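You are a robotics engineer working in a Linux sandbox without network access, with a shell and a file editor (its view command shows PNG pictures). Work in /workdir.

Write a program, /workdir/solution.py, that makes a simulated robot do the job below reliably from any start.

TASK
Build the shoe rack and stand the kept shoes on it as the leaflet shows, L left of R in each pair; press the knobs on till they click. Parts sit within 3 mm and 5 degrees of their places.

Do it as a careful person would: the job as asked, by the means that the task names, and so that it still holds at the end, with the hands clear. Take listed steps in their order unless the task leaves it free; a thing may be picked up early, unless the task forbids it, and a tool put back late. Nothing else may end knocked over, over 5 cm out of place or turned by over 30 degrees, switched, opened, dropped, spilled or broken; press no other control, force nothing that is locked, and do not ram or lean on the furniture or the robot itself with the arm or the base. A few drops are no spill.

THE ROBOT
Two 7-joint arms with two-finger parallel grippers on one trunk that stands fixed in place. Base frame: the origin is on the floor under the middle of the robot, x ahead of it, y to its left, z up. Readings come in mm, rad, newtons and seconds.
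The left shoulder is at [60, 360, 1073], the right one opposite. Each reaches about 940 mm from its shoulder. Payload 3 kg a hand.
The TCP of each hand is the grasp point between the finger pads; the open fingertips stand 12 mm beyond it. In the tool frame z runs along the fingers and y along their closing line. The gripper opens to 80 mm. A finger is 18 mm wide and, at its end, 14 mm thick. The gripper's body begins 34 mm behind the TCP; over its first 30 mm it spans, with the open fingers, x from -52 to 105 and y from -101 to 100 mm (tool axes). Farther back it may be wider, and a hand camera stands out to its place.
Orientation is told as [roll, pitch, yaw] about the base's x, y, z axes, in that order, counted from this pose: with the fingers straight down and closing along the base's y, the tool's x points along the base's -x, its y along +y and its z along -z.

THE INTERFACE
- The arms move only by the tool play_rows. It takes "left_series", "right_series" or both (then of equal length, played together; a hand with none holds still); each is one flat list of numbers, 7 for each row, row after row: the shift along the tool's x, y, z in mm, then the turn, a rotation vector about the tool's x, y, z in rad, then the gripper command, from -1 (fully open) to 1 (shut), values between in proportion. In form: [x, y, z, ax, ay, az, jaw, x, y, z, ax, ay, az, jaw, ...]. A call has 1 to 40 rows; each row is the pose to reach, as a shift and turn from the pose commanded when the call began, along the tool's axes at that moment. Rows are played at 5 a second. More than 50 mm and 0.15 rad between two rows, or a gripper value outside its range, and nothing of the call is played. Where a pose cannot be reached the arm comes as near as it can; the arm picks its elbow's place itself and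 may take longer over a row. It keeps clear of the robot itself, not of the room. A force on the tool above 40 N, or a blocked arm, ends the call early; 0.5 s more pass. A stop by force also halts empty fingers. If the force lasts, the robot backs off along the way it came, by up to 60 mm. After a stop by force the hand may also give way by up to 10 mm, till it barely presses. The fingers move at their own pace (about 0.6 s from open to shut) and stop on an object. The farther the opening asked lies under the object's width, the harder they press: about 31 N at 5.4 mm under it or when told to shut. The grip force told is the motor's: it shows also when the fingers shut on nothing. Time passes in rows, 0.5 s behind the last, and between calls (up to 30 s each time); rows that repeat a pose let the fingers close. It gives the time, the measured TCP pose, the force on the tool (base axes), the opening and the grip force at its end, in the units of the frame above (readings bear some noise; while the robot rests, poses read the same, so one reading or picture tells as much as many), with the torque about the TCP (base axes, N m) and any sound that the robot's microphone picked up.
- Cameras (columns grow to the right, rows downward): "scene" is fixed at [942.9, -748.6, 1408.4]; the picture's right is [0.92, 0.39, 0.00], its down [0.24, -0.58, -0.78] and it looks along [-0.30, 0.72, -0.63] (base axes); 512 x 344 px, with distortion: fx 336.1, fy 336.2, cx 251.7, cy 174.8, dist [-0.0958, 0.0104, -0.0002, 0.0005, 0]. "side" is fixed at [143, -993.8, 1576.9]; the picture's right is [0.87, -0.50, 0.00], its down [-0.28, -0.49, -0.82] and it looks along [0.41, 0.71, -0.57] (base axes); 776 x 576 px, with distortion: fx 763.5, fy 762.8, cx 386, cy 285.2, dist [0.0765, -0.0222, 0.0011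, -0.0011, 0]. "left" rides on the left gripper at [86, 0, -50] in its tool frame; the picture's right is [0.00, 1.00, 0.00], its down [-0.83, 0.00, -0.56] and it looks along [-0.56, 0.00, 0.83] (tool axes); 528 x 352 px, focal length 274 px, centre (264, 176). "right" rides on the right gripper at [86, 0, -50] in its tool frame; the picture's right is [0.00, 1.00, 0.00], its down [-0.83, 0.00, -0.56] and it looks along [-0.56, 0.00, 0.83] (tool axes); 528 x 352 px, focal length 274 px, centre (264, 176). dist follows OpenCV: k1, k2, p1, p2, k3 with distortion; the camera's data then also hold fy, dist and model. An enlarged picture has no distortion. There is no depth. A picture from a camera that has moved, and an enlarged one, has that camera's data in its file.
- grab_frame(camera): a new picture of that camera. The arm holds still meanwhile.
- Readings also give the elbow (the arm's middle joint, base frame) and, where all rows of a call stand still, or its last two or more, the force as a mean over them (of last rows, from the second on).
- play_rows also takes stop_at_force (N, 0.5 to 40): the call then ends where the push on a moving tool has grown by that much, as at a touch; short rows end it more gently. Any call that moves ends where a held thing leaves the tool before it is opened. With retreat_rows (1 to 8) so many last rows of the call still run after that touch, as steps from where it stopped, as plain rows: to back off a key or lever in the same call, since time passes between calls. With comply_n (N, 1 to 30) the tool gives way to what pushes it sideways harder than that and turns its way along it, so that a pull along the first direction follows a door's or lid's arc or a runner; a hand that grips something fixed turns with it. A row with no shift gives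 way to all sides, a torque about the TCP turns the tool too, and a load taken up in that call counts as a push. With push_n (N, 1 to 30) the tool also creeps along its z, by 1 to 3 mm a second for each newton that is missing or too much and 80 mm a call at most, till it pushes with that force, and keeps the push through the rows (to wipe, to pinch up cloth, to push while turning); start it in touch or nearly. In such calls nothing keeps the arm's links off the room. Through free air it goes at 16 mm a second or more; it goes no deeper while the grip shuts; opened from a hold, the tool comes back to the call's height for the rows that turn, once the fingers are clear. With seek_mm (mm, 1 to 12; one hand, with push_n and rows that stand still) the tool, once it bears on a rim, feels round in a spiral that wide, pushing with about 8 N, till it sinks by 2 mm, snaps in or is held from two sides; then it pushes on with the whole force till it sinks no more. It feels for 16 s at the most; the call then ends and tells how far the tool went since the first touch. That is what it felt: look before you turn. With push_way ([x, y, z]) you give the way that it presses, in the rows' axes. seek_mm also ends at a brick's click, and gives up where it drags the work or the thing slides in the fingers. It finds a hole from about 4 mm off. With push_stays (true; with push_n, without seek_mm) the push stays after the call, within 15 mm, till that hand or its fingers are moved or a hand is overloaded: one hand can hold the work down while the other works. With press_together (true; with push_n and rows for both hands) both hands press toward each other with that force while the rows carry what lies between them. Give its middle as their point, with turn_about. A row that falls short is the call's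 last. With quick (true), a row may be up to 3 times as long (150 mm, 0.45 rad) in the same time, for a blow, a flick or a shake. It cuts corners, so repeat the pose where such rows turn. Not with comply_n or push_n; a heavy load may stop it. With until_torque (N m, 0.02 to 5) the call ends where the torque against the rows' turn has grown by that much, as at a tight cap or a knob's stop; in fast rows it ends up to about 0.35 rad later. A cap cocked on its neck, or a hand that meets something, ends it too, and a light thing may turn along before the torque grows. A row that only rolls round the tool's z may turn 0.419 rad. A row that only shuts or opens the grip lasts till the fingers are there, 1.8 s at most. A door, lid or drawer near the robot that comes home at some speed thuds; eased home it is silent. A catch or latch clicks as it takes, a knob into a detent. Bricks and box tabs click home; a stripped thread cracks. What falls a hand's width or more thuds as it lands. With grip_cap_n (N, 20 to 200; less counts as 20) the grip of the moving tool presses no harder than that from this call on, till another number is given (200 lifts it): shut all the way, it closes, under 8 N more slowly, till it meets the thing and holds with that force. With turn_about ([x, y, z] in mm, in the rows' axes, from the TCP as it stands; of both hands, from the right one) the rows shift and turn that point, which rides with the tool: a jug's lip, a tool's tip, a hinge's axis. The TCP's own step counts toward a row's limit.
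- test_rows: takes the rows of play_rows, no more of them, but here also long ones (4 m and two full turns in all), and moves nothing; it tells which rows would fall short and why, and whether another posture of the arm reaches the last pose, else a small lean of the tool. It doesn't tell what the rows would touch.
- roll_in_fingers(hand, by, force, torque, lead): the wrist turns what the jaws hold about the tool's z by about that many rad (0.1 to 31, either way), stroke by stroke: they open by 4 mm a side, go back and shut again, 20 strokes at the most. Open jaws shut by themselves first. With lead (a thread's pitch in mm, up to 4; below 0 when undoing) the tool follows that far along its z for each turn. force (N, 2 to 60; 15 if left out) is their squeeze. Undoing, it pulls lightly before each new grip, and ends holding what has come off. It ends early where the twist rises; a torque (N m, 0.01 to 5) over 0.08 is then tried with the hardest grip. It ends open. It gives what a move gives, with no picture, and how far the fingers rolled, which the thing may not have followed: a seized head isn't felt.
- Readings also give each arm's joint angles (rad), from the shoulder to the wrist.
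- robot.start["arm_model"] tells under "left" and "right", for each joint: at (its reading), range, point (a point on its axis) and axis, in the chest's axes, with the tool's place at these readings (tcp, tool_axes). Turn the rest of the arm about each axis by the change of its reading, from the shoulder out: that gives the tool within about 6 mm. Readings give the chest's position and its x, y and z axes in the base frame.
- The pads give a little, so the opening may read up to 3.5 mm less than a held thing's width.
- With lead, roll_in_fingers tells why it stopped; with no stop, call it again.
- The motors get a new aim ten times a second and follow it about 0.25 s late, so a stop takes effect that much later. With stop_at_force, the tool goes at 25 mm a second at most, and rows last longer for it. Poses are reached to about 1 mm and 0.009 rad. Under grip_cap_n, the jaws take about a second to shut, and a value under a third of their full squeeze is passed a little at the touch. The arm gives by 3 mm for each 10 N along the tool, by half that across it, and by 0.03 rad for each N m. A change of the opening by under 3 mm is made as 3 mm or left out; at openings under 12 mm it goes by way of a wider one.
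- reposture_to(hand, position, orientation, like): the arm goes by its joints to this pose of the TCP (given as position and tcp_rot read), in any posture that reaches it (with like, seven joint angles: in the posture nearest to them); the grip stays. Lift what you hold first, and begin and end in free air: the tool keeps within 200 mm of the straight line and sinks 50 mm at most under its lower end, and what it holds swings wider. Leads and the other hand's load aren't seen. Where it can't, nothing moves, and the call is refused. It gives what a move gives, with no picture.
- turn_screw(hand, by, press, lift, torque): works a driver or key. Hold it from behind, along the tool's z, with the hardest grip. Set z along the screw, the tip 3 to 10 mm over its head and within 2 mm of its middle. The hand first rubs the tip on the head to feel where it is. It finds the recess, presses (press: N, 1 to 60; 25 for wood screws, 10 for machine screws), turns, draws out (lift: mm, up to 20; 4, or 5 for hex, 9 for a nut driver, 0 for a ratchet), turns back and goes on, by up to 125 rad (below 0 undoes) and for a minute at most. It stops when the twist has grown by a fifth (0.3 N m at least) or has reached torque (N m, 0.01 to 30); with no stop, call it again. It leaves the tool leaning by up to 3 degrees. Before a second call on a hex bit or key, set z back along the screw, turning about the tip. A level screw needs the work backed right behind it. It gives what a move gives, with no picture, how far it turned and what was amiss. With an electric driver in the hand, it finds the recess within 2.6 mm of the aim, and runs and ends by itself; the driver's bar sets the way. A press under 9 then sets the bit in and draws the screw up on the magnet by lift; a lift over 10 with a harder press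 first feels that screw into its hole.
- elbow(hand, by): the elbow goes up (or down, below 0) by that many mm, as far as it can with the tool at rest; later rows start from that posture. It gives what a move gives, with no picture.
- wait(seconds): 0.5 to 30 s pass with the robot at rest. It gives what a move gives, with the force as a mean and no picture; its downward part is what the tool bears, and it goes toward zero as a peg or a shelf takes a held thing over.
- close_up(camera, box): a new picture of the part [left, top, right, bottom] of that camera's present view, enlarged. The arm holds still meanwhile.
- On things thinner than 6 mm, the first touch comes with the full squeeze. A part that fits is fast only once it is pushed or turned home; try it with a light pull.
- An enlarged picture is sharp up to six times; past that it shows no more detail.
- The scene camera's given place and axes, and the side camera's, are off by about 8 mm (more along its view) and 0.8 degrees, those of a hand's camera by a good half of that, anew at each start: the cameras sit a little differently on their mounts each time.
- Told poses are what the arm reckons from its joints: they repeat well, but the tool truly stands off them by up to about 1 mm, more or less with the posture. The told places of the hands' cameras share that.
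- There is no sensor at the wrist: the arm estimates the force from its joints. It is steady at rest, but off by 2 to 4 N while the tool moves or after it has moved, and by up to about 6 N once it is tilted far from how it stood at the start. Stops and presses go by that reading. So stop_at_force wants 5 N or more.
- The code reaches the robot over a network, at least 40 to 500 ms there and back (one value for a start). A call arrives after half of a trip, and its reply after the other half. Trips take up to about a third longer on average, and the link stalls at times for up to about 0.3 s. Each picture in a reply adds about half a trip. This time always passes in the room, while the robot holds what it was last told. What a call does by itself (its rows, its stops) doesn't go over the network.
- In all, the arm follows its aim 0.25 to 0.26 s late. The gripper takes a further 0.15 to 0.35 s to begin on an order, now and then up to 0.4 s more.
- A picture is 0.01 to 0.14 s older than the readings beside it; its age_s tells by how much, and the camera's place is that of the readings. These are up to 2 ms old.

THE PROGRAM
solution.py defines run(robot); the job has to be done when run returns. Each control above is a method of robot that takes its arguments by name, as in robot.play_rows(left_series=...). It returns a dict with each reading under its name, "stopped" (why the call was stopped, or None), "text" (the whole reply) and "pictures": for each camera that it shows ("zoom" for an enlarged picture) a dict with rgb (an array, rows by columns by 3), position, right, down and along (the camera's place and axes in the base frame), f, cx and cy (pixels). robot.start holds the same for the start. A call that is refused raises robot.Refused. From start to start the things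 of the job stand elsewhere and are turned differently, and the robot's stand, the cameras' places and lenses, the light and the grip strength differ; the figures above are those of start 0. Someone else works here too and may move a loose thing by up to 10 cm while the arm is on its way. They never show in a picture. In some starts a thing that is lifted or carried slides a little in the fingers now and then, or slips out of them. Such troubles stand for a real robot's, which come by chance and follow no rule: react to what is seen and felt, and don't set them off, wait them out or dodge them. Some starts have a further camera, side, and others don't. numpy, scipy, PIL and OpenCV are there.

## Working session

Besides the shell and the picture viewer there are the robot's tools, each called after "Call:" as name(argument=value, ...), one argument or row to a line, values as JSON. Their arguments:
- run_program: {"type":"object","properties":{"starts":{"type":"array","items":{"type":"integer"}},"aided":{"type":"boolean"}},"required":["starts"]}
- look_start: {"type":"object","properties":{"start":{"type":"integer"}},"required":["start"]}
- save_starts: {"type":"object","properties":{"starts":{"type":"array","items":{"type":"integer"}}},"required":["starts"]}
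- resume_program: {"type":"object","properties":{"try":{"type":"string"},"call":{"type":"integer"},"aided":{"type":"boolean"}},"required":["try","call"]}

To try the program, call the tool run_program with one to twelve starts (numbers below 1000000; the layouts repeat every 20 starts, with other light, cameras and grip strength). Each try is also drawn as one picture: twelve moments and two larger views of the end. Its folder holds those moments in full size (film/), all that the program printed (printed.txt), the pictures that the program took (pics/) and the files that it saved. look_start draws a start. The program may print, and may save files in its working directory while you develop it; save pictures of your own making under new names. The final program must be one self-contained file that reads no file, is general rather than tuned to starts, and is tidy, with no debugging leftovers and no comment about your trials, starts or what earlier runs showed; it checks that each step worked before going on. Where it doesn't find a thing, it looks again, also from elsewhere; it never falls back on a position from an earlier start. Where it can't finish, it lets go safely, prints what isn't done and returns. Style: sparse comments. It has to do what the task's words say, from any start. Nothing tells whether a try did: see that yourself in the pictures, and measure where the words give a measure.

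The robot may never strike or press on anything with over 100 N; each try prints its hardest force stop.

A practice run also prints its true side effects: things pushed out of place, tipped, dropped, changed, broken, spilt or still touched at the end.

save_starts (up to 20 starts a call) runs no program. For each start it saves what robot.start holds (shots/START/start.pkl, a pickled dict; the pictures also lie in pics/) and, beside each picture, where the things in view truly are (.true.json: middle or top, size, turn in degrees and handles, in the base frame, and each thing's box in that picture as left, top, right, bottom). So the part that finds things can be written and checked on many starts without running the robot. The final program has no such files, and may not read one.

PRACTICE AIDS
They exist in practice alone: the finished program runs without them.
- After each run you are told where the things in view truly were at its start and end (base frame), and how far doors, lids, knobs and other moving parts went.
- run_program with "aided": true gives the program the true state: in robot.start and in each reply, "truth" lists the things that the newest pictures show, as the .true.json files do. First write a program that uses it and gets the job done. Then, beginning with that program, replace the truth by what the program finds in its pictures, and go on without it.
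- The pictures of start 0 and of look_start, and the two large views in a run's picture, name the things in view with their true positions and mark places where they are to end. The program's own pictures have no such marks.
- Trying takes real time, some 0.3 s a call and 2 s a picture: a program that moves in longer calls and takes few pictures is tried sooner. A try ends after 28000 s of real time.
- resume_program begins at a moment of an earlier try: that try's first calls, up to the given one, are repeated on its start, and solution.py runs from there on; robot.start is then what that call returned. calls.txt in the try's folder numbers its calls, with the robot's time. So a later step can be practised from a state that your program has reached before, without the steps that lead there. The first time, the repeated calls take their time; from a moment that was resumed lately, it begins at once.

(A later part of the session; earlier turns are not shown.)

View /workdir/v/a.png

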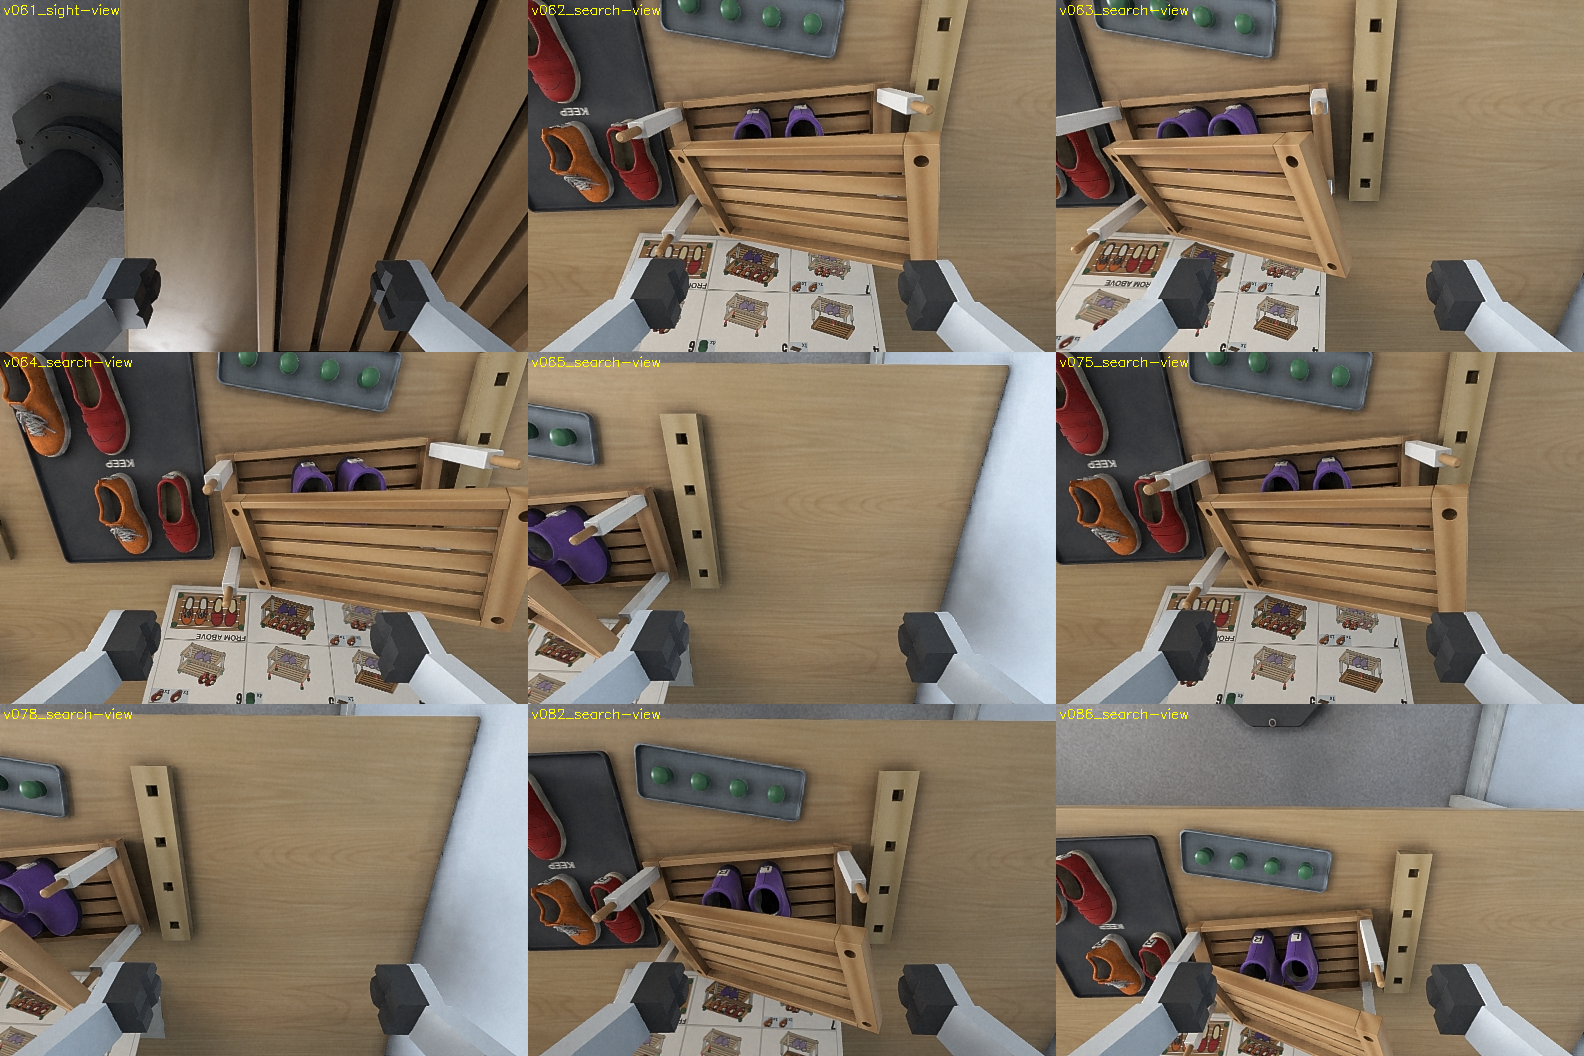

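```bash
cd /workdir && cat src/1core.py
```

```text
"""Builds the toddler shoe rack and stands the shoes on it, in the leaflet's order.

Lengths are in mm and poses are 4 x 4 matrices in the base frame.
"""
import collections
import contextlib
import copy
import functools
import itertools

import cv2
import numpy as np
from numpy.linalg import inv, norm
from scipy.ndimage import map_coordinates
from scipy.optimize import least_squares
from scipy.spatial import KDTree
from scipy.spatial.transform import Rotation

TABLE = 740.0
OPEN = 80.0


# ---------------------------------------------------------------- geometry

def rigid(at=(0, 0, 0), turn=(0, 0, 0)):
    pose = np.eye(4)
    pose[:3, :3] = cv2.Rodrigues(np.array(turn, float))[0]
    pose[:3, 3] = at
    return pose


def shift(x=0.0, y=0.0, z=0.0):
    return rigid((x, y, z))


def turn(roll=0.0, pitch=0.0, yaw=0.0):
    pose = np.eye(4)
    pose[:3, :3] = Rotation.from_euler("xyz", [roll, pitch, yaw], degrees=True).as_matrix()
    return pose


def put(pose, points):
    return np.asarray(points, float) @ pose[:3, :3].T + pose[:3, 3]


def at(pose):
    return pose[:3, 3].copy()


def moved_to(pose, place):
    return rigid(np.asarray(place) - at(pose)) @ pose


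def at_height(pose, z):
    return shift(z=z - pose[2, 3]) @ pose


def rotvec(pose):
    return Rotation.from_matrix(pose[:3, :3]).as_rotvec()


def heading(pose):
    return np.degrees(np.arctan2(pose[1, 0] - pose[0, 1], pose[0, 0] + pose[1, 1]))


def lean(pose):
    return np.degrees(np.arccos(np.clip(pose[2, 2], -1, 1)))


def level(pose):
    return moved_to(turn(yaw=heading(pose)), at(pose))


def settled(pose):
    return level(pose) if lean(pose) < 3 else pose


def wrap(degrees, middle=0.0):
    return (degrees - middle + 180) % 360 - 180 + middle


def apart(a, b):
    """Distance and angle (degrees) between two poses."""
    return norm(at(a) - at(b)), np.degrees(norm(rotvec(inv(a) @ b)))


def corners(xs, ys, zs):
    return np.array(list(itertools.product(xs, ys, zs)), float)


def ring(radius, z, count=24):
    a = np.linspace(0, 2 * np.pi, count, endpoint=False)
    return np.c_[radius * np.cos(a), radius * np.sin(a), np.full(count, float(z))]


DOWN = turn(pitch=180)
MOUNT = shift(86, 0, -50) @ turn(pitch=-34.26) @ turn(yaw=90)


def hand(place, yaw=0.0, pitch=0.0, roll=0.0):
    return rigid(place) @ turn(roll, pitch, yaw) @ DOWN


def overlook(place, yaw, height):
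    """The pose of a hand at that height whose camera has a place well in view."""
    back = 0.42 * (height + 50 - place[2]) - 86
    return at_height(rigid(place) @ turn(yaw=yaw) @ hand((-back, 0, 0)), height)


# ---------------------------------------------------------------- pictures

def fill(shape, groups):
    """Mask of the convex hulls of groups of pixels."""
    mask = np.zeros(shape, np.uint8)
    for pixels in groups:
        cv2.fillConvexPoly(mask, cv2.convexHull(np.int32(np.clip(pixels, -9000, 9000).round())), 1)
    return mask


class View:
    """A picture of a hand camera, with the pose of its tool."""

    def __init__(self, picture, told_mount, mount, width):
        axes = Rotation.from_matrix(np.transpose([picture["right"], picture["down"], picture["along"]]))
        self.tool = rigid(picture["position"], axes.as_rotvec()) @ inv(told_mount)
        self.camera = self.tool @ mount
        self.inverse = inv(self.camera)
        self.width = width
        self.f = picture["f"]
        self.centre = np.array([picture["cx"], picture["cy"]]) - 0.5
        self.rgb = cv2.GaussianBlur(np.asarray(picture["rgb"], np.float32), (0, 0), 0.7)
        self.grey = self.rgb.mean(2)
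        self.size = np.array(self.grey.shape[::-1])
        self.balance = np.ones(3)
        self.scene = {}
        self.images = {}

    def scale(self, place):
        """Pixels to the millimetre at a place."""
        return self.f / max(put(self.inverse, place)[2], 60.0)

    def pixels(self, points):
        seen = put(self.inverse, points)
        return self.f * seen[..., :2] / np.maximum(seen[..., 2:], 1.0) + self.centre

    def on_plane(self, pixels, z):
        flat = (np.asarray(pixels, float) - self.centre) / self.f
        rays = flat @ self.camera[:3, :2].T + self.camera[:3, 2]
        return at(self.camera) + rays * (z - self.camera[2, 3]) / np.minimum(rays[..., 2:], -0.02)

    def inside(self, pixels, margin=3):
        return ((pixels > margin) & (pixels < self.size - 1 - margin)).all(-1)

    def cover(self, solids):
        """Mask of what convex solids, each given by its corners, cover."""
        return fill(self.grey.shape, map(self.pixels, solids))

    def fingers(self):
        solids = []
        for side in (1, -1):
            y = side * (self.width / 2 + np.array([-1.0, 15.5, 7.0, 17.0, 18.0, 29.0]))
            solids.append(corners((-10, 10), y[:2], (-6, 12.5)))
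            solids.append(np.r_[corners((-10, 10), y[2:4], [-4]), corners((-12, 12), y[4:], [-19])])
            solids.append(corners((-12, 12), y[4:], (-19, -36)))
        return cv2.dilate(self.cover(put(self.tool, solid) for solid in solids), np.ones((7, 7), np.uint8))

    def shows(self, pixels):
        return self.inside(pixels, 5) & (sample(self.fingers, pixels) == 0)


def crossing(views, places):
    """The point that each view sees in the direction of its place."""
    eyes = np.array([at(view.camera) for view in views])
    rays = (places - eyes) / norm(places - eyes, axis=1, keepdims=True)
    square = np.eye(3) - rays[:, :, None] * rays[:, None]
    return np.linalg.lstsq(np.vstack(square), (square @ eyes[..., None]).ravel(), rcond=None)[0]


def sample(image, pixels):
    return map_coordinates(image, np.moveaxis(pixels[..., ::-1], -1, 0), order=1, mode="nearest")


def edge(start, end, brighter, count, signed=1):
    """Points on a straight edge: place, direction, the way to its brighter side, and if that is sure."""
    places = np.linspace(start, end, count)
    along = (places[-1] - places[0]) / norm(places[-1] - places[0])
    return np.c_[places, np.tile([*along, *brighter, signed], (count, 1))]


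def circle(radius, z):
    """Edge points round something darker than its surroundings."""
    return np.c_[ring(radius, z, 32), np.roll(ring(1, 0, 32), 8, 0), ring(1, 0, 32), np.ones(32)]


def box_outline(solid, eye):
    """Edge points on the outline of a bright box with rounded edges, as an eye sees it."""
    axes, rounding, edges = np.eye(3), 1.0, []
    half = np.ptp(solid, axis=0) / 2 - rounding
    for k, a, b in itertools.product(range(3), (1, -1), (1, -1)):
        first, second = a * axes[k - 1], b * axes[k - 2]
        middle = half * (first + second) + solid.mean(0)
        out = np.cross(axes[k], middle - eye)
        out *= np.sign(out @ (first + second)) / norm(out)
        if min(out @ first, out @ second) >= 0:
            middle, span = middle + rounding * out, axes[k] * (half - 1.5)
            edges.append(edge(middle - span, middle + span, -out, int(8 + half[k] / 3)))
    return np.vstack(edges)


def across(view, pose, edges):
    """For each edge point, the direction in the picture that leads over the edge to its brighter side."""
    here = view.pixels(put(pose, edges[:, :3]))
    along = view.pixels(put(pose, edges[:, :3] + 0.1 * edges[:, 3:6])) - here
    normal = along[:, ::-1] * [1, -1] / (norm(along, axis=1, keepdims=True) + 1e-9)
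    brighter = view.pixels(put(pose, edges[:, :3] + 0.1 * edges[:, 6:9])) - here
    return normal * np.sign((brighter * normal).sum(1, keepdims=True))


def find_edges(view, image, pose, edges, reach, contrast):
    """The strongest rise near each edge point: the points that have one, its pixels, the normals."""
    here, normal = view.pixels(put(pose, edges[:, :3])), across(view, pose, edges)
    along = normal[:, ::-1] * [1, -1]
    offsets = np.arange(-reach - 1.5, reach + 1.51, 0.5)
    line = here[:, None] + offsets[:, None] * normal[:, None]
    profile = sum(sample(image, line + k * along[:, None]) for k in (-1, 0, 1)) / 3
    step = (profile[:, 4:] + profile[:, 3:-1] - profile[:, 1:-3] - profile[:, :-4]) / 3
    step = np.where(edges[:, 9:] > 0, step, abs(step))
    best = step.argmax(1)
    k = best.clip(1, step.shape[1] - 2)
    a, b, c = (step[np.arange(len(k)), k + d] for d in (-1, 0, 1))
    offset = offsets[k + 2] + 0.25 * (a - c) / np.minimum(a - 2 * b + c, -1e-6)
    found = here + offset[:, None] * normal
    good = (best == k) & (b > contrast) & view.inside(found)
    return edges[good, :3], found[good], normal[good]


def edge_misfit(view, pose, match):
    points, found, normal = match
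    return ((view.pixels(put(pose, points)) - found) * normal).sum(1)


def adjust(pose, misfit, scale, prior, spread):
    """The pose that makes a misfit small, outliers apart, and keeps near a prior (mm, degrees)."""
    spread = np.r_[spread[:3], np.radians(spread[3:])]
    change = inv(prior) @ pose

    def trial(x):
        return prior @ rigid(x[:3] * spread[:3], x[3:] * spread[3:])

    def cost(x):
        r = misfit(trial(x)) / scale
        return np.r_[np.sign(r) * np.sqrt(np.log1p(r * r)), x]

    start = np.r_[at(change), rotvec(change)] / spread
    return trial(start + least_squares(lambda x: cost(start + x), np.zeros(6), max_nfev=15).x)


def pad_edges(width):
    """The outlines of the black finger pads, in the tool frame."""
    edges = []
    for side in (1, -1):
        inner, front, top = side * (width / 2 + np.array([2.0, 9.42, 8.03]))
        edges += [edge((8.74, front, -4.2), (8.74, front, 9.5), (0, side, 0), 30),
                  edge((7.3, top, -5.08), (-7.3, top, -5.08), (0, side, 0), 25),
                  edge((8.17, inner, 11.0), (8.17, top, 11.0), (0, 0, 1), 10),
                  edge((-9.49, inner, -4.35), (-9.49, top - side, -4.35), (-1, 0, 0), 10),
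                  edge((8.17, inner, -4.35), (8.17, top - side, -4.35), (0, 0, 1), 10, signed=0)]
    return np.vstack(edges)


def rough_mount(view):
    """Where the camera sits, to a millimetre or two, from the dark pads on the white fingers."""
    half = view.width / 2
    dark = np.r_[corners([8.7], half + np.array([3, 8.2]), (-3, 1, 5, 9.5)),
                 corners((-7, -2, 4), half + np.array([3, 6.8]), [-4.8])]
    light = np.r_[corners([8.7], half + np.array([10.6, 12.6]), (-3, 1, 5, 9)),
                  corners((-7, -2, 4), [half + 9.5], [-5.5])]
    steps = np.arange(-18, 18.1, 1.0)
    offsets = corners(steps, steps, steps)

    def shade(points):
        both = np.r_[points, points * [1, -1, 1]]
        return np.log(8 + sample(view.grey, view.pixels(put(view.tool, both - offsets[:, None]))))

    pads = shade(dark)
    score = shade(light).mean(1) - pads.mean(1) - 0.5 * pads.std(1)
    return rigid(offsets[score.argmax()]) @ inv(view.tool) @ view.camera


def fit_mount(views, mount):
    def tool(view, trial):
        return view.camera @ inv(trial)

    prior = moved_to(MOUNT, at(mount))
    for reach in (16, 8, 4, 3):
        matches = [find_edges(v, v.grey, tool(v, mount), pad_edges(v.width), reach, 1.5) for v in views]

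        def misfit(trial):
            return np.concatenate([edge_misfit(v, tool(v, trial), m) for v, m in zip(views, matches)])

        mount = adjust(mount, misfit, reach / 8, prior, (3, 3, 3, 0.3, 0.3, 0.3))
    shown = sum(v.inside(v.pixels(put(tool(v, mount), pad_edges(v.width)[:, :3]))).sum() for v in views)
    return mount, (abs(misfit(mount)) < 0.7).sum() / max(shown, 100)


def mount_error(sightings, pose, points):
    """The change of a mount that makes level points, seen from several sides, lie in one place."""
    spread = np.r_[0.3, 0.3, 0.3, np.radians([1, 1, 1]), 10, 10, 0.7, np.radians([0.1, 0.1, 3])]

    def unknowns(x):
        x = (x * spread).reshape(4, 3)
        return rigid(x[0], x[1]), pose @ rigid(x[2], x[3])

    def cost(x):
        change, truly = unknowns(x)
        errors = [x]
        for view, seen in sightings:
            pixels = view.pixels(put(seen, points))
            expected = view.pixels(put(view.tool @ inv(view.tool @ change) @ truly, points))
            errors.append(2 * (expected - pixels)[view.inside(pixels)].ravel() / view.scale(at(seen)))
        return np.concatenate(errors)

    return unknowns(least_squares(cost, np.zeros(12)).x)[0]


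# ---------------------------------------------------------------- arms

class Trouble(Exception):
    """A step did not go as it should."""


class Arm:
    def __init__(self, robot, name):
        self.robot, self.name = robot, name
        self.side = 1 if name == "left" else -1
        self.reply = robot.start
        self.shoulder = np.add(robot.start["chest position"], robot.start["arm_model"][name]["point"][0])
        self.mount = MOUNT
        self.told_places = {}
        self.balance = np.ones(3)
        self.opening = OPEN
        self.aim = self.pose
        self.aim_readings = 1
        self.clicked = False

    def read(self, what):
        return np.array(self.reply[f"{self.name}_{what}"], float)

    @property
    def pose(self):
        return rigid(self.read("position")) @ turn(*np.degrees(self.read("tcp_rot"))) @ DOWN

    @property
    def width(self):
        return float(self.read("gripper_width"))

    def bearing(self, place):
        return np.degrees(np.arctan2(place[1] - self.shoulder[1], place[0] - self.shoulder[0]))

    def twist(self, pose):
        """How far the last joint stands from the middle of its range, in degrees."""
        return wrap(heading(pose @ DOWN) - self.bearing(at(pose)) + 45 * self.side)

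    def stretch(self, pose):
        """Distance from the shoulder to the wrist."""
        x, y, z = put(inv(pose), self.shoulder)
        return np.hypot(np.hypot(x, y) - 88, z + 207)

    def within_reach(self, pose):
        """The pose, shifted along the arm if it lies too far out or too near."""
        out = (at(pose) - self.shoulder) * [1, 1, 0]
        by = max(330 - norm(out), 0) - 1.1 * max(self.stretch(pose) - 708, 0)
        return rigid(by * out / norm(out)) @ pose

    def between(self, a, b, pace):
        """Poses from a to b, eased at both ends, turning the way that the wrist can."""
        yaws = [self.twist(p) + self.bearing(at(p)) - 45 * self.side for p in (a, b)]
        tilts = [rotvec(turn(yaw=-y) @ p @ DOWN) for y, p in zip(yaws, (a, b))]
        angle = np.radians(abs(yaws[1] - yaws[0])) + norm(tilts[1] - tilts[0])
        count = int(max(norm(at(b) - at(a)) / pace, angle / 0.11)) + 1
        steps = np.r_[0.3, 0.7, np.ones(count - 1), 0.6, 0.2] if count > 1 and pace > 8 else np.ones(count)
        poses = [rigid(at(a) + s * (at(b) - at(a))) @ turn(yaw=yaws[0] + s * (yaws[1] - yaws[0]))
                 @ rigid(turn=tilts[0] + s * (tilts[1] - tilts[0])) @ DOWN for s in np.cumsum(steps) / steps.sum()]
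        return [self.within_reach(pose) for pose in poses] if pace >= 20 else poses

    def series(self, poses):
        steps = [inv(self.aim) @ pose for pose in poses]
        rows = [[*at(step), *rotvec(step), 1 - 2 * self.opening / OPEN] for step in steps]
        return {f"{self.name}_series": np.round(rows, 5).ravel().tolist()}

    def play(self, poses, **options):
        """Moves through the poses; returns why it was stopped, if it was."""
        while poses:
            count = 1
            while count < min(40, len(poses)) and apart(self.aim, poses[count])[1] < 125:
                count += 1
            self.reply = self.robot.play_rows(**self.series(poses[:count]), **options)
            self.follow(poses[count - 1], self.reply["stopped"] or "push_n" in options)
            self.clicked |= any(sound in str(self.reply.get("heard")) for sound in ("snap", "click"))
            if self.reply["stopped"]:
                return self.reply["stopped"]
            poses = poses[count:]
        return None

    def follow(self, aim, anew):
        """Keeps track of the commanded pose, about which the reached poses scatter."""
        distance, angle = apart(aim, self.pose)
        self.aim_readings = 1 if anew or distance > 3 or angle > 1.5 else min(self.aim_readings + 1, 8)
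        error = inv(aim) @ self.pose
        self.aim = aim @ rigid(at(error) / self.aim_readings, rotvec(error) / self.aim_readings)

    def route(self, goals, pace):
        poses = [self.aim]
        for goal in goals:
            if apart(poses[-1], goal)[1] < 0.12:
                goal = moved_to(poses[-1], at(goal))
            if max(apart(poses[-1], goal)) > 0.05:
                poses += self.between(poses[-1], goal, pace)
        return poses[1:] or poses

    def go(self, *goals, pace=45.0, opening=None):
        if opening is not None:
            self.opening = opening
        for way in (goals, goals[-1:]):
            poses = self.route(way, pace)
            stopped = self.play(poses + poses[-1:] * 2)
            if stopped:
                raise Trouble(stopped)
            distance, angle = apart(self.pose, goals[-1])
            if distance < 3 and angle < 1.5:
                return
        if distance > 6 or angle > 3:
            raise Trouble(f"the {self.name} arm fell short")

    def untwist(self, pose):
        """A twisted upper arm swings the elbow out toward walls; this sets it straight, at a pose in free air."""
        if abs(self.read("joint angles")[2]) > 0.25:
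            self.go(pose)
            joints = self.read("joint angles")
            joints[[0, 2, 4]] = joints[0] + joints[2] * np.cos(joints[1]), 0, 0
            angles = Rotation.from_rotvec(rotvec(self.aim @ DOWN)).as_euler("xyz")
            with contextlib.suppress(self.robot.Refused):
                self.reply = self.robot.reposture_to(hand=self.name, position=at(self.aim).tolist(),
                                                     orientation=angles.tolist(), like=joints.tolist())
                self.follow(self.aim, self.reply["stopped"])

    def feel(self, goal, force=6.0, pace=3.0):
        """Moves slowly to a goal; tells whether it touched something on the way."""
        return bool(self.play(self.route([goal], pace), stop_at_force=force))

    def bottom_out(self):
        """Takes the open fingers as deep as they go without bearing on anything."""
        self.feel(self.aim @ shift(z=15), 6, 1.5)
        self.go(self.aim @ shift(z=-0.8))

    def press(self, force):
        """Pushes down, then takes back what the arm gave under the load."""
        self.play([self.aim] * 10, push_n=force, push_way=(-self.aim[2, :3]).tolist())
        self.play([shift(z=0.27 * self.read("wrist_force")[2]) @ self.aim] * 3)
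        self.follow(self.aim, True)

    def jaws(self, opening):
        self.opening = float(np.clip(opening, 0, OPEN))
        self.play([self.aim] * 5)

    def can_reach(self, goal):
        poses = self.route([goal], 400.0)
        poses = poses[::-1][::len(poses) // 40 + 1][::-1]
        return "would fall short" not in self.robot.test_rows(**self.series(poses))["text"]

    def view(self, picture):
        self.told_places[self.reply["time_s"]] = put(inv(self.pose), picture["position"])
        return View(picture, moved_to(MOUNT, np.mean([*self.told_places.values()], 0)), self.mount, self.width)

    def look(self, points=None, margin=0.12):
        """A picture, enlarged round the points if any are given."""
        if points is None:
            return self.view(self.robot.grab_frame(camera=self.name)["pictures"][self.name])
        whole = self.robot.start["pictures"][self.name]
        size = np.array(whole["rgb"].shape[1::-1], float)
        seen = put(inv(self.pose @ self.mount), points)
        pixels = whole["f"] * seen[:, :2] / np.maximum(seen[:, 2:], 1.0) + [whole["cx"], whole["cy"]]
        low, high = pixels.min(0).clip(0, size), pixels.max(0).clip(0, size)
        half = size / 2 * np.clip(((high - low) / size).max() * (1 + 2 * margin), 1 / 6, 1)
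        middle = np.clip((low + high) / 2, half, size - half)
        box = np.r_[middle - half, middle + half].round().tolist()
        return self.view(self.robot.close_up(camera=self.name, box=box)["pictures"]["zoom"])

    def calibrate(self):
        """Finds how the camera sits on the hand, from the fingers that it sees."""
        self.mount = rough_mount(self.look())
        pad = corners((-11, 11), (38, 56), (-8, 14))
        views = [self.look(put(self.pose, pad * [1, side, 1]), 0.05) for side in (1, -1)]
        self.jaws(14)
        views.append(self.look(put(self.pose, corners((-11, 11), (-22, 22), (-8, 14))), 0.05))
        self.jaws(OPEN)
        self.mount, share = fit_mount(views, self.mount)
        return share > 0.5
```

```bash
cd /workdir && sed -n 1,290p src/2see.py
```

```text
# ---------------------------------------------------------------- things

# How far a fit may stray from what is expected: mm along x, y, z and degrees about them
RESTING = (20, 20, 0.3, 0.1, 0.1, 15)
TUMBLED = (20, 20, 20, 20, 20, 20)

# Where the fingers take a thing, in which directions, what they then read and how far the tool may lean
Grip = collections.namedtuple("Grip", "place yaws width pitches", defaults=[(0, -7, -14, -20, -27, 10, 25)])


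def box(xs, ys, zs):
    return np.sort(np.transpose([xs, ys, zs]).astype(float), axis=0)


def peaks(score, radius, count):
    """Indices of the highest separate maxima."""
    score = score.copy()
    for _ in range(count):
        i, j = np.unravel_index(score.argmax(), score.shape)
        yield i, j
        score[max(i - radius, 0):i + radius, max(j - radius, 0):j + radius] = -np.inf


class Thing:
    """A part or a shoe, with the pose in which it was last seen.

    It looks the same when turned by one of its spins, sinks by its entry when it is fitted,
    and comes in line with fingers that close on it at one of its slants.
    """
    contrast, least_share = 0.025, 0.7
    spins, entry, slants = [0], 0.0, [0]

    def __init__(self):
        self.pose = None

    def __str__(self):
        return self.kind

    def bounds(self):
        return corners(*zip(np.min(self.boxes, (0, 1)), np.max(self.boxes, (0, 1))))

    def surface(self):
        return np.vstack([corners(*(np.linspace(a, b, int((b - a) / 14) + 2) for a, b in solid.T))
                          for solid in self.boxes])

    def hides(self, pose, eye, points):
        eye, points = put(inv(pose), eye), put(inv(pose), points)
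        length = norm(points - eye, axis=1)
        rays = (points - eye + 1e-7) / length[:, None]
        times = (np.array(self.boxes)[:, :, None] - eye) / rays
        enter, leave = times.min(1).max(-1), times.max(1).min(-1)
        return ((enter < leave) & (leave > 0) & (enter < length - 4)).any(0)

    def gap(self, pose, points):
        """Its distance from the nearest of the points, or from the table."""
        solids, local = np.array(self.boxes), put(inv(pose), points)
        local = local[((local > self.bounds[0] - 30) & (local < self.bounds[-1] + 30)).all(1)]
        outside = np.maximum(solids[:, :1] - local, local - solids[:, 1:]).max(-1)
        lowest = (solids * pose[2, :3]).min(1).sum(1).min() + pose[2, 3]
        return min(outside.min(initial=30), lowest - TABLE - 4)

    def comes_down(self, pose, points, room, way=(0, 0, 1)):
        """Whether it can come straight down to a pose and keep that far from the points."""
        return all(self.gap(rigid(np.multiply(way, z)) @ pose, points) > room + z / 50 for z in range(0, 200, 25))

    def image(self, view):
        """The picture, worked so that this kind of thing stands out."""
        if self.kind not in view.images:
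            view.images[self.kind] = self.enhance(view)
        return view.images[self.kind]

    def measure(self, views, pose, spread=RESTING):
        return fit(pose, {self: np.eye(4)}, views, spread)

    def doubts(self, view, guess):
        """The poses that a rough guess may have been mistaken for."""
        return [guess]

    def identify(self, view, guess, spread=RESTING):
        fits = [self.measure([view], pose, spread) for pose in self.doubts(view, guess)]
        return self.measure([view], level(best_of(fits)[0]), spread) if len(fits) > 1 else fits[0]

    def holds(self):
        """The poses of a tool that holds it, in its own frame, each with its width and its rank."""
        for rank, grip in enumerate(self.grips):
            for spin, yaw, pitch in itertools.product(self.spins, grip.yaws, grip.pitches):
                yield turn(yaw=spin) @ hand(grip.place, yaw, pitch), grip.width, rank


class Hand(Thing):
    """A gripper with its camera, in the tool frame."""
    kind = "hand"

    def __init__(self, opening):
        super().__init__()
        self.boxes = [box((-22, 22), (-101, 101), (-100, -34)), box((-52, -21), (-25, 25), (-90, -40)),
                      box((72, 113), (-25, 25), (-80, -36)), box((20, 90), (-10, 10), (-105, -55)),
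                      box((-55, 50), (-55, 55), (-200, -90))]
        for side, (inner, outer, z) in itertools.product((1, -1), (
                (0, 15, (2, 12)), (0, 17, (-5, 2)), (8, 20, (-9, -5)), (10, 23, (-13, -9)), (12, 28, (-34, -13)))):
            self.boxes.append(box((-9, 9), side * (opening / 2 + np.array([inner, outer])), z))


class Frame(Thing):
    """A slatted frame; the origin is the middle of its top and y runs along the slats."""
    CORNERS = np.array([(68, -147, 0), (68, 147, 0), (-68, -147, 0), (-68, 147, 0)], float)
    SLATS = -13.2
    contrast, floor = 0.06, TABLE
    boxes = [box((-83, 83), (-159, 159), (-22, -14.2)),
             *(box((74 * s, 83 * s), (-159, 159), (-22, -0.5)) for s in (1, -1)),
             *(box((-83, 83), (134 * s, 159 * s), (-22, -0.5)) for s in (1, -1))]

    def enhance(self, view):
        return np.log(view.grey + 30)

    def gaps(self):
        return np.vstack([edge((s * x, -127, self.SLATS), (s * x, 127, self.SLATS), (s * way, 0, 0), 24)
                          for s in (1, -1) for x, way in ((12, -1), (17, 1), (41, -1), (46, 1))])

    def holes(self):
        return np.vstack([self.hole + np.r_[corner, np.zeros(7)] for corner in self.CORNERS])

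    def edges(self, view, pose):
        return np.r_[self.gaps, self.holes]

    def doubts(self, view, guess):
        return [guess @ shift(x, y) for x in (0, 29, -29) for y in (0, 13, -13, 26, -26)]

    def guesses(self, view, floor):
        step, z = 3.0, floor + self.height
        origin = view.on_plane(view.centre, z) - [480, 480, 9]
        cells = np.arange(320) * step
        pixels = view.pixels(origin + np.stack([*np.meshgrid(cells, cells, indexing="ij"), np.zeros((320, 320))], -1))
        flat = sample(self.image(view), pixels)
        dark = np.minimum(cv2.morphologyEx(flat, cv2.MORPH_BLACKHAT, np.ones((7, 7))), 0.6) * view.shows(pixels)
        x, y = abs(np.mgrid[-62:63, -62:63] * step)
        pattern = (abs(abs(x - 29) - 14.5) < 3) * (y < 134) + 3.0 * (np.hypot(x - 68, y - 147) < 7)
        within = (x < 80) & (y < 157)
        pattern = np.float32(within * (pattern - pattern[within].mean()))
        yaws = np.arange(-90, 90, 2.5)
        scores = np.array([cv2.filter2D(dark, -1, cv2.warpAffine(
            pattern, cv2.getRotationMatrix2D((62, 62), yaw, 1), (125, 125))) for yaw in yaws])
        for i, j in peaks(scores.max(0), 45, 3):
            yield shift(origin[0] + i * step, origin[1] + j * step, z) @ turn(yaw=yaws[scores[:, i, j].argmax()])


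class Base(Frame):
    kind, height = "base", 34.0
    hole = np.vstack([edge((*(6.4 * u + 4 * u[::-1]), -1.2), (*(6.4 * u - 4 * u[::-1]), -1.2), (*u, 0), 8)
                      for u in np.array([(1, 0), (0, 1), (-1, 0), (0, -1)])])

    def balance(self, view, pose):
        """The gains of red, green and blue that take a camera's colour cast off the wood."""
        wood = np.median(view.rgb[view.cover([put(pose, self.CORNERS)]) > 0], axis=0)
        return np.clip(wood[0] / wood * [1, 0.775, 0.535], 0.95, 1.6)


class Shelf(Frame):
    kind, height = "shelf", 22.0
    grips, spins, entry = [Grip((-79, 0, 1), [-90], 10.0, (0, -7, -14, 10, 20, 30))], [0, 180], 32.5
    hole = circle(5.85, -0.5)

    def spots(self, view):
        """Pixels of dark spots that have wood all round them."""
        wood = np.log(np.maximum(view.rgb[..., 0] - 0.5 * view.rgb[..., 2], 0) + 30)
        rings = [cv2.circle(np.zeros((29, 29), np.uint8), (14, 14), radius, 1) for radius in (4, 6, 8, 11, 14)]
        dark = np.max([cv2.erode(wood, around) for around in rings], 0) - wood
        return [(j, i) for i, j in peaks(cv2.GaussianBlur(dark.clip(0), (0, 0), 2.5) * (1 - view.fingers), 10, 15)]

    def tumbled(self, views):
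        """Its pose, however it lies, from three holes that show in two pictures each."""
        points, fits = [], [(None, 0.0)]
        spots = {view: view.on_plane(self.spots(view), TABLE) for view in views}
        for pair in itertools.combinations(views, 2):
            for places in itertools.product(*(spots[view] for view in pair)):
                point = crossing(pair, np.array(places))
                if TABLE < point[2] < TABLE + 330 and norm(np.subtract(*pair[0].pixels([point, places[0]]))) < 1.2:
                    points.append(point)
        spans = norm(np.reshape(points, (-1, 1, 3)) - np.reshape(points, (-1, 3)), axis=2)
        short, long, diagonal = (abs(spans - length) < 6 for length in (136, 294, 324))
        for triple in np.argwhere(short[:, :, None] & long[:, None] & diagonal)[:80]:
            a, b, c = (points[k] for k in triple)
            axes = [(b - a) * np.sign(np.cross(b - a, c - a)[2]), c - a]
            guess = rigid((b + c) / 2, Rotation.align_vectors(axes, np.eye(3)[:2])[0].as_rotvec())
            fits.append(HeldShelf().measure(views, guess, (5, 5, 5, 2, 2, 2)))
        return best_of(fits)


class HeldShelf(Shelf):
    """In the air only its holes keep their look, whatever lies behind it."""

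    def edges(self, view, pose):
        return self.holes


class Post(Thing):
    """The origin is at the shoulder over the square tenon; z runs up to the round dowel."""
    kind, contrast, floor = "post", 0.02, TABLE + 22
    grips, spins, entry = [Grip((0, 0, 106.5), [0], 17.5)], range(0, 360, 90), 16.0
    BODY, TIP = 105.0, 137.5
    boxes = [box((-6, 6), (-6, 6), (-16, 0)), box((-9, 9), (-9, 9), (0, BODY)), box((-5, 5), (-5, 5), (BODY, TIP))]

    def enhance(self, view):
        return (view.rgb.min(2) / (view.rgb[..., 0] + 15)) ** 4

    def edges(self, view, pose):
        """The foot of the dowel and the outline of the white body."""
        eye, foot = put(inv(pose), at(view.camera)), circle(5.0, self.BODY)
        facing = (foot[:, :2] @ eye[:2] > 2.5 * norm(eye[:2])) & (eye[2] > self.BODY)
        return np.r_[foot[facing], box_outline(self.boxes[1], eye)]

    def guesses(self, view, floor):
        cells = np.arange(-330, 331, 3.0)
        feet = view.on_plane(view.centre, floor) + corners(cells, cells, [0])
        aside = np.cross(feet - at(view.camera), [0, 0, 1])
        aside *= 18 / (norm(aside, axis=1, keepdims=True) + 1e-9)

        def pale(heights, offset=0.0):
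            return sample(self.image(view), view.pixels([feet + offset + [0, 0, z] for z in heights])) ** 0.25

        heights = np.linspace(0, 90, 7)
        body = pale(heights)
        score = np.minimum(body - np.maximum(pale(heights, aside), pale(heights, -aside)), 0.15).mean(0)
        score += 0.5 * np.minimum(body.min(0) - pale((116, 124, 132)).max(0), 0.15)
        score[~view.shows(view.pixels(feet)) | ~view.shows(view.pixels(feet + [0, 0, 125]))] = -1
        for i, j in peaks(score.reshape(len(cells), -1), 8, 6):
            if score[i * len(cells) + j] > 0.05:
                yield rigid(feet[i * len(cells) + j])


class Coloured(Thing):
    """A thing known by its colour and by its shape, which is a stack of rings."""
    floor = TABLE + 4
    # hue, how far it may stray, least saturation, and the mix of red, green and blue that shows the outline best
    COLOURS = {"boot": (263, 32, 0.28, (0.0, -1.1, 1.0)), "strap shoe": (1, 11, 0.42, (1.0, -1.4, 0.3)),
               "trainer": (26, 12, 0.56, (1.0, -1.2, 0.0)), "knob": (138, 35, 0.22, (-1.0, 2.0, -1.0))}

    def enhance(self, view):
        return view.rgb @ np.float32(self.COLOURS[self.kind][3]) / (cv2.GaussianBlur(view.grey, (0, 0), 8) + 40)

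    def mask(self, view):
        hue, stray, least, _ = self.COLOURS[self.kind]
        h, s, v = cv2.split(cv2.cvtColor(view.rgb * np.float32(view.balance / 255), cv2.COLOR_RGB2HSV))
        strong = np.clip((s * v / (v + 0.02) - least) / 0.1 + 0.5, 0, 1)
        return np.float32(strong * (abs(wrap(h - hue)) < stray) * (1 - view.fingers))

    def silhouette(self, view, pose):
        world = put(pose, self.rings)
        return view.cover(np.r_[a, b] for a, b in zip(world, world[1:]))

    def edges(self, view, pose):
        seen = put(view.inverse @ pose, self.rings)
        flat = seen[..., :2] / np.maximum(seen[..., 2:], 10)
        low, zoom = flat.min((0, 1)), 400 / np.ptp(flat, axis=(0, 1)).max()
        cells = (flat - low) * zoom
        mask = fill((401, 401), np.concatenate([cells[1:], cells[:-1]], 1))
        outline = max(cv2.findContours(mask, cv2.RETR_EXTERNAL, cv2.CHAIN_APPROX_NONE)[0], key=len)[:, 0]
        along = (np.roll(outline, -6, 0) - np.roll(outline, 6, 0))[::12] / 12
        outline = outline[::12]
        depth = seen.reshape(-1, 3)[KDTree(cells.reshape(-1, 2)).query(outline)[1], 2:]
        back = inv(pose) @ view.camera
        ones = np.ones(len(outline))
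        return np.c_[put(back, np.c_[outline / zoom + low, ones] * depth), along @ back[:3, :2].T,
                     along[:, ::-1] * [1, -1] @ back[:3, :2].T, ones]

    def pattern(self, view, pose):
        return self.silhouette(view, pose)

    def guesses(self, view, floor):
        mask = self.mask(view)
        middle = self.bounds.mean(0)
        size = np.ptp(self.bounds, axis=0)[1] * view.scale(view.on_plane(view.centre, floor))
        for _ in range(self.tries):
            _, density, _, pixel = cv2.minMaxLoc(cv2.GaussianBlur(mask, (0, 0), size / 3))
            if density < 0.2:
                break
            place = view.on_plane(pixel, floor + middle[2]) - [0, 0, middle[2]]
            fits = [self.slide(view, mask, rigid(place) @ turn(yaw=yaw)) for yaw in self.yaws]
            score, pose = self.slide(view, mask, max(fits, key=lambda fit: fit[0])[1])
            if score > 0.25:
                yield pose
                mask *= 1 - cv2.dilate(self.silhouette(view, pose), np.ones((5, 5), np.uint8))
            else:
                cv2.circle(mask, pixel, int(size / 2), 0, -1)
```

```bash
cd /workdir && sed -n 303,309p src/3job.py; cat dev/u.py | head -60; cat dev/drop.py; cat dev/x23.py; cat dev/mk.sh
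```

```text
            cost = strain(arm, grasp) + 25 * rank + 3 * abs(slant) + 6 * (arm is not self.watcher) + 12 * setbacks
            for spin in [turn(yaw=yaw) for yaw in thing.spins if cost < np.inf]:
                whole = cost + strain(arm, goal @ spin @ hold)
                options += [(whole - play - room / 4, room, Plan(arm, hold, turn(slant), width, width + play, spin))
                            for play, room in ((16, 10), (16, 2), (9, 2)) if whole < np.inf]
        points = self.obstacles(but=thing)
        for _, room, plan in sorted(options, key=lambda option: option[0]):
import pickle,glob,json,sys,os
_src=''.join(open(f).read() for f in sorted(glob.glob('/workdir/src/[0-9]*.py')))
exec(compile(_src,'/workdir/dev/all.py','exec')); open('/workdir/dev/all.py','w').write(_src)
np.set_printoptions(precision=2,suppress=True,linewidth=170)
def lv(f):
    f=glob.glob(f)[0] if '*' in f else f
    f=os.path.splitext(f)[0]; d=pickle.load(open(f+'.pk','rb')); d['rgb']=cv2.imread(f+'.png')[:,:,::-1]
    v=View(d,d.get('told',MOUNT),d['mount'],d['width']); v.d=d; v.truth=d['truth']; v.raw=d['rgb']; v.file=f; return v
def sv(s,cam):
    d=pickle.load(open(f'/workdir/shots/{s}/start.pkl','rb')); p=d['pictures'][cam]
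    v=View(p,MOUNT,MOUNT,79.9); v=View(p,MOUNT,rough_mount(v),79.9); v.raw=p['rgb']; v.truth=json.load(open(f'/workdir/shots/{s}/pics/000_{cam}.true.json'))['things']; return v
def tpose(t,top=False):
    return rigid([*t['centre'][:2],t['foot_top_z'][int(top)]])@turn(yaw=t['yaw']+(0 if 'shelf' in t['name'] else 90))
def canvas(v,S=1): return cv2.resize(np.ascontiguousarray(v.raw[:,:,::-1]),None,fx=S,fy=S,interpolation=cv2.INTER_CUBIC)
def dots(im,pts,col=(0,255,0),S=1,r=14):
    for u in pts:
        if abs(u).max()<5000: cv2.circle(im,tuple(int(round(((a+.5)*S-.5)*16)) for a in u),r,col,-1,cv2.LINE_AA,4)
    return im
def sheet(ims,cols,name='a',scale=1):
    ims=list(ims); h=max(i.shape[0] for i in ims); w=max(i.shape[1] for i in ims)
    ims=[cv2.copyMakeBorder(i if i.ndim==3 else np.dstack([i]*3),0,h-i.shape[0],0,w-i.shape[1],0) for i in ims]
    while len(ims)%cols: ims.append(ims[0]*0)
    im=np.vstack([np.hstack(ims[i:i+cols]) for i in range(0,len(ims),cols)])
    cv2.imwrite(f'/workdir/v/{name}.png',cv2.resize(im,None,fx=scale,fy=scale,interpolation=cv2.INTER_AREA))
def mk(name):
    if name=='hand': return Hand(80)
    if name[-2:] in(' L',' R'): return Shoe(name[:-2],1 if name[-1]=='L' else -1)
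    return dict(base=Base,shelf=Shelf,post=Post,knob=Knob)[name]()
def fits(run):
    for i,F in enumerate(pickle.load(open(f'/workdir/runs/{run}/fits.pkk','rb'))):
        F['i']=i; F['run']=run; F['name']=F['parts'][0][0]; yield F
def load(F):
    parts={mk(n):p for n,p in F['parts']}; views=[]
    for n,sc in F['views']:
        v=lv(f"/workdir/runs/{F['run']}/v{n:03d}*.png"); v.scene={}
        for nm,p in sc:
            if not any(str(t)==nm and apart(p,F['prior']@o)[0]<25 for t,o in parts.items()): v.scene[mk(nm)]=p
        views.append(v)
    return parts,views
def show(v,parts,pose,S=1):
    im=canvas(v,S)
    for t,o in parts.items():
        P=pose@o; e=t.edges(v,P); e=e[v.shows(v.pixels(put(P,e[:,:3])))]
        for other,pl in {**v.scene,**{p:pose@parts[p] for p in parts}}.items():
            if len(e) and (other is not t or isinstance(t,Frame)): e=e[~other.hides(pl,at(v.camera),put(P,e[:,:3]))]
        if not len(e): continue
        sc=v.scale(put(P,e[:,:3].mean(0))); m=find_edges(v,t.image(v),P,e,max(1.2*sc,2.5),t.contrast)
        dots(im,v.pixels(put(P,e[:,:3])),(255,0,255),S); dots(im,v.pixels(put(P,m[0]))[abs(edge_misfit(v,P,m))<1.5*np.clip(sc,1,4)],(0,255,0),S,16)
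    return im
def showfits(run,ids,S=1):
    return [show(v,load(F)[0],F['pose'],S) for F in fits(run) if F['i'] in ids for v in load(F)[1]]

# forced drops: _WHEN(job, thing) -> mm of carry after which it falls, or None
_WHEN=[lambda J,t:None]; _LEFT=[None,None]; _ji=Job.__init__; _pl=Arm.play
def _jinit(s,r): _ji(s,r); _JOB[0]=s
Job.__init__=_jinit
def _play(a,poses,**k):
    J=_JOB[0]
    if J.holder is None: _LEFT[:]=None,None
    if J.holder is a and not k:
        if _LEFT[0] is None: _LEFT[:]=J.held,_WHEN[0](J,J.held)
        if _LEFT[1] is not None:
            d=np.cumsum([apart(p,q)[0] for p,q in zip([a.aim]+poses,poses)])
            hit=np.array([_LEFT[1](at(inv(J.base.pose)@p@J.in_hand)) for p in poses]) if callable(_LEFT[1]) else d>_LEFT[1]
            if hit.any():
                i=int(np.argmax(hit)); _LEFT[1]=None; _pl(a,poses[:i+1]); a.opening=max(a.width+6,14); _pl(a,[a.aim]*4); h=a.reply.get('heard'); a.opening=0; _pl(a,[shift(z=8)@a.aim]*4)
                _log('PRINT DROP',J.held,at(inv(J.base.pose)@a.pose@J.in_hand),a.width,h)
                return 'the held thing left the tool'
            if not callable(_LEFT[1]): _LEFT[1]-=d[-1]
    return _pl(a,poses,**k)
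Arm.play=_play

_C=collections.Counter(); _R=[None]
def _rng(J):
    if _R[0] is None: _R[0]=np.random.default_rng(int(J.left.mount[0,3]*1000))
    return _R[0]
def _when(J,t):
    r=_rng(J)
    if not on_table(t): return None
    _C[str(t)]+=1; n=_C[str(t)]
    if isinstance(t,Shelf) and n<=1:
        y=r.uniform(240,345); return lambda p:p[1]<y
    if isinstance(t,Shoe) and t.kind!='boot' and n==1: return r.uniform(60,300)
_WHEN[0]=_when
_as=Job.aside
def _aside(J):
    a=_rng(J).uniform(0,6.28)
    return shift(2.2*np.cos(a),2.2*np.sin(a)) if isinstance(J.held,Post) and J.misses<3 else _as(J)
Job.aside=_aside
#!/bin/sh
cd /workdir; cat src/[0-9]*.py > solution.py; for f in "$@"; do cat dev/$f.py >> solution.py; done; python -m py_compile solution.py && rm -rf __pycache__
```

```bash
cd /workdir && dev/mk.sh && cp solution.py dev/good_036.py && for d in runs/0*; do if [ -f $d/log.txt ] && ! grep -q "PRINT DROP" $d/log.txt; then grep -E "take-jaws|left the tool" $d/log.txt | grep -v PRINT | grep -B1 "left the tool" | grep -v "^--" | awk -v d=$(basename $d) '{printf "%s%s %s %s %s %s w%s | ", (NR%2?"\n" d " ":""), $1,$2,$4,$5,$6, $0~/w +[0-9.]+/?gensub(/.* w +([0-9.]+).*/,"\\1",1):""}' 2>/dev/null || echo awkfail; fi; done | head -60
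```

```text
014_start1 182 take-jaws [673.5, 428.5, 761.6] w9.9 | 206 travel-go [545.3, 146.5, 977.9] w0.0 | 
015_start33 52 take-jaws [705.1, 433.5, 761.4] w9.8 | 54 take-go [704.8, 432.6, 792.5] w0.0 | 
015_start33 63 take-jaws [705.3, 432.9, 761.4] w9.8 | 65 take-go [706.0, 432.7, 790.9] w0.0 | 
016_start34 10 left 441.5, 787.1] [ w0.0 | 41 left 442.1, 785.1] [ w0.0 | 
017_start1 140 left 425.6, 937.3] [ w0.0 | 161 left 397.8, 791.9] [ w0.0 | 
017_start34 117 left 440.6, 858.3] [ w0.0 | 180 left 442.9, 955.0] [ w0.0 | 
018_start1 252 left 185.0, 1033.0] [ w0.0 | 253 R 0.0 [527.0, 245.0, w 253 R 0.0 0.0 [527.0, 245.0, 838.0] 20 [0.7, 0.0, -0.3] [-2.9, -3.1, -0.8] stopped in row 30 (left hand): the held thing left the tool; the commanded pose is now the measured one | 
018_start34 60 right -326.9, 911.1] [-1. w0.0 | 214 left 201.6, 1086.1] [ w0.0 | 
018_start34 215 R 0.0 [572.0, 183.0, w 215 R 0.0 0.0 [572.0, 183.0, 798.0] 14 [1.4, -1.2, 1.2] [-0.4, -0.5, -0.6] stopped in row 32 (left hand): the held thing left the tool; the commanded pose is now the measured one | 
021_start47 292 take-jaws [503.2, -269.3, 782.9] w37.9 | 293 take-go [503.7, -269.1, 809.9] w0.0 | 
021_start58 401 take-jaws [550.4, -211.5, 786.9] w35.8 | 402 take-go [549.9, -211.4, 816.3] w0.0 | 
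024_start84 328 take-jaws [686.7, -173.9, 782.4] w10.8 | 342 travel-go [687.2, -174.0, 853.5] w0.0 | 
024_start86 172 take-jaws [508.0, 414.6, 762.2] w9.9 | 180 attempt-recover [507.3, 100.8, 1019.0] w0.0 | 
024_start90 182 take-jaws [570.4, 519.6, 763.1] w9.9 | 190 attempt-recover [626.1, 47.1, 1002.3] w0.0 | 
028_start90 179 take-jaws [570.7, 518.8, 761.7] w9.9 | 180 take-go [571.0, 518.5, 791.6] w0.0 | 
028_start93 413 take-jaws [676.2, 75.8, 929.1] w36.5 | 414 take-go [676.1, 76.0, 958.9] w0.0 | 
030_start111 75 take-jaws [432.2, -287.0, 825.2] w47.7 | 76 take-go [432.9, -286.8, 855.0] w38.7 | 
035_start112 175 take-jaws [465.8, 519.1, 762.3] w9.9 | 178 travel-go [586.8, 111.4, 972.3] w0.0 | 
035_start115 70 take-jaws [533.5, -178.9, 826.1] w47.1 | 71 take-go [534.2, -179.9, 854.6] w9.6 | 
035_start116 182 take-jaws [489.7, 468.5, 762.1] w9.9 | 184 travel-go [479.9, 463.2, 969.8] w0.0 | 
```

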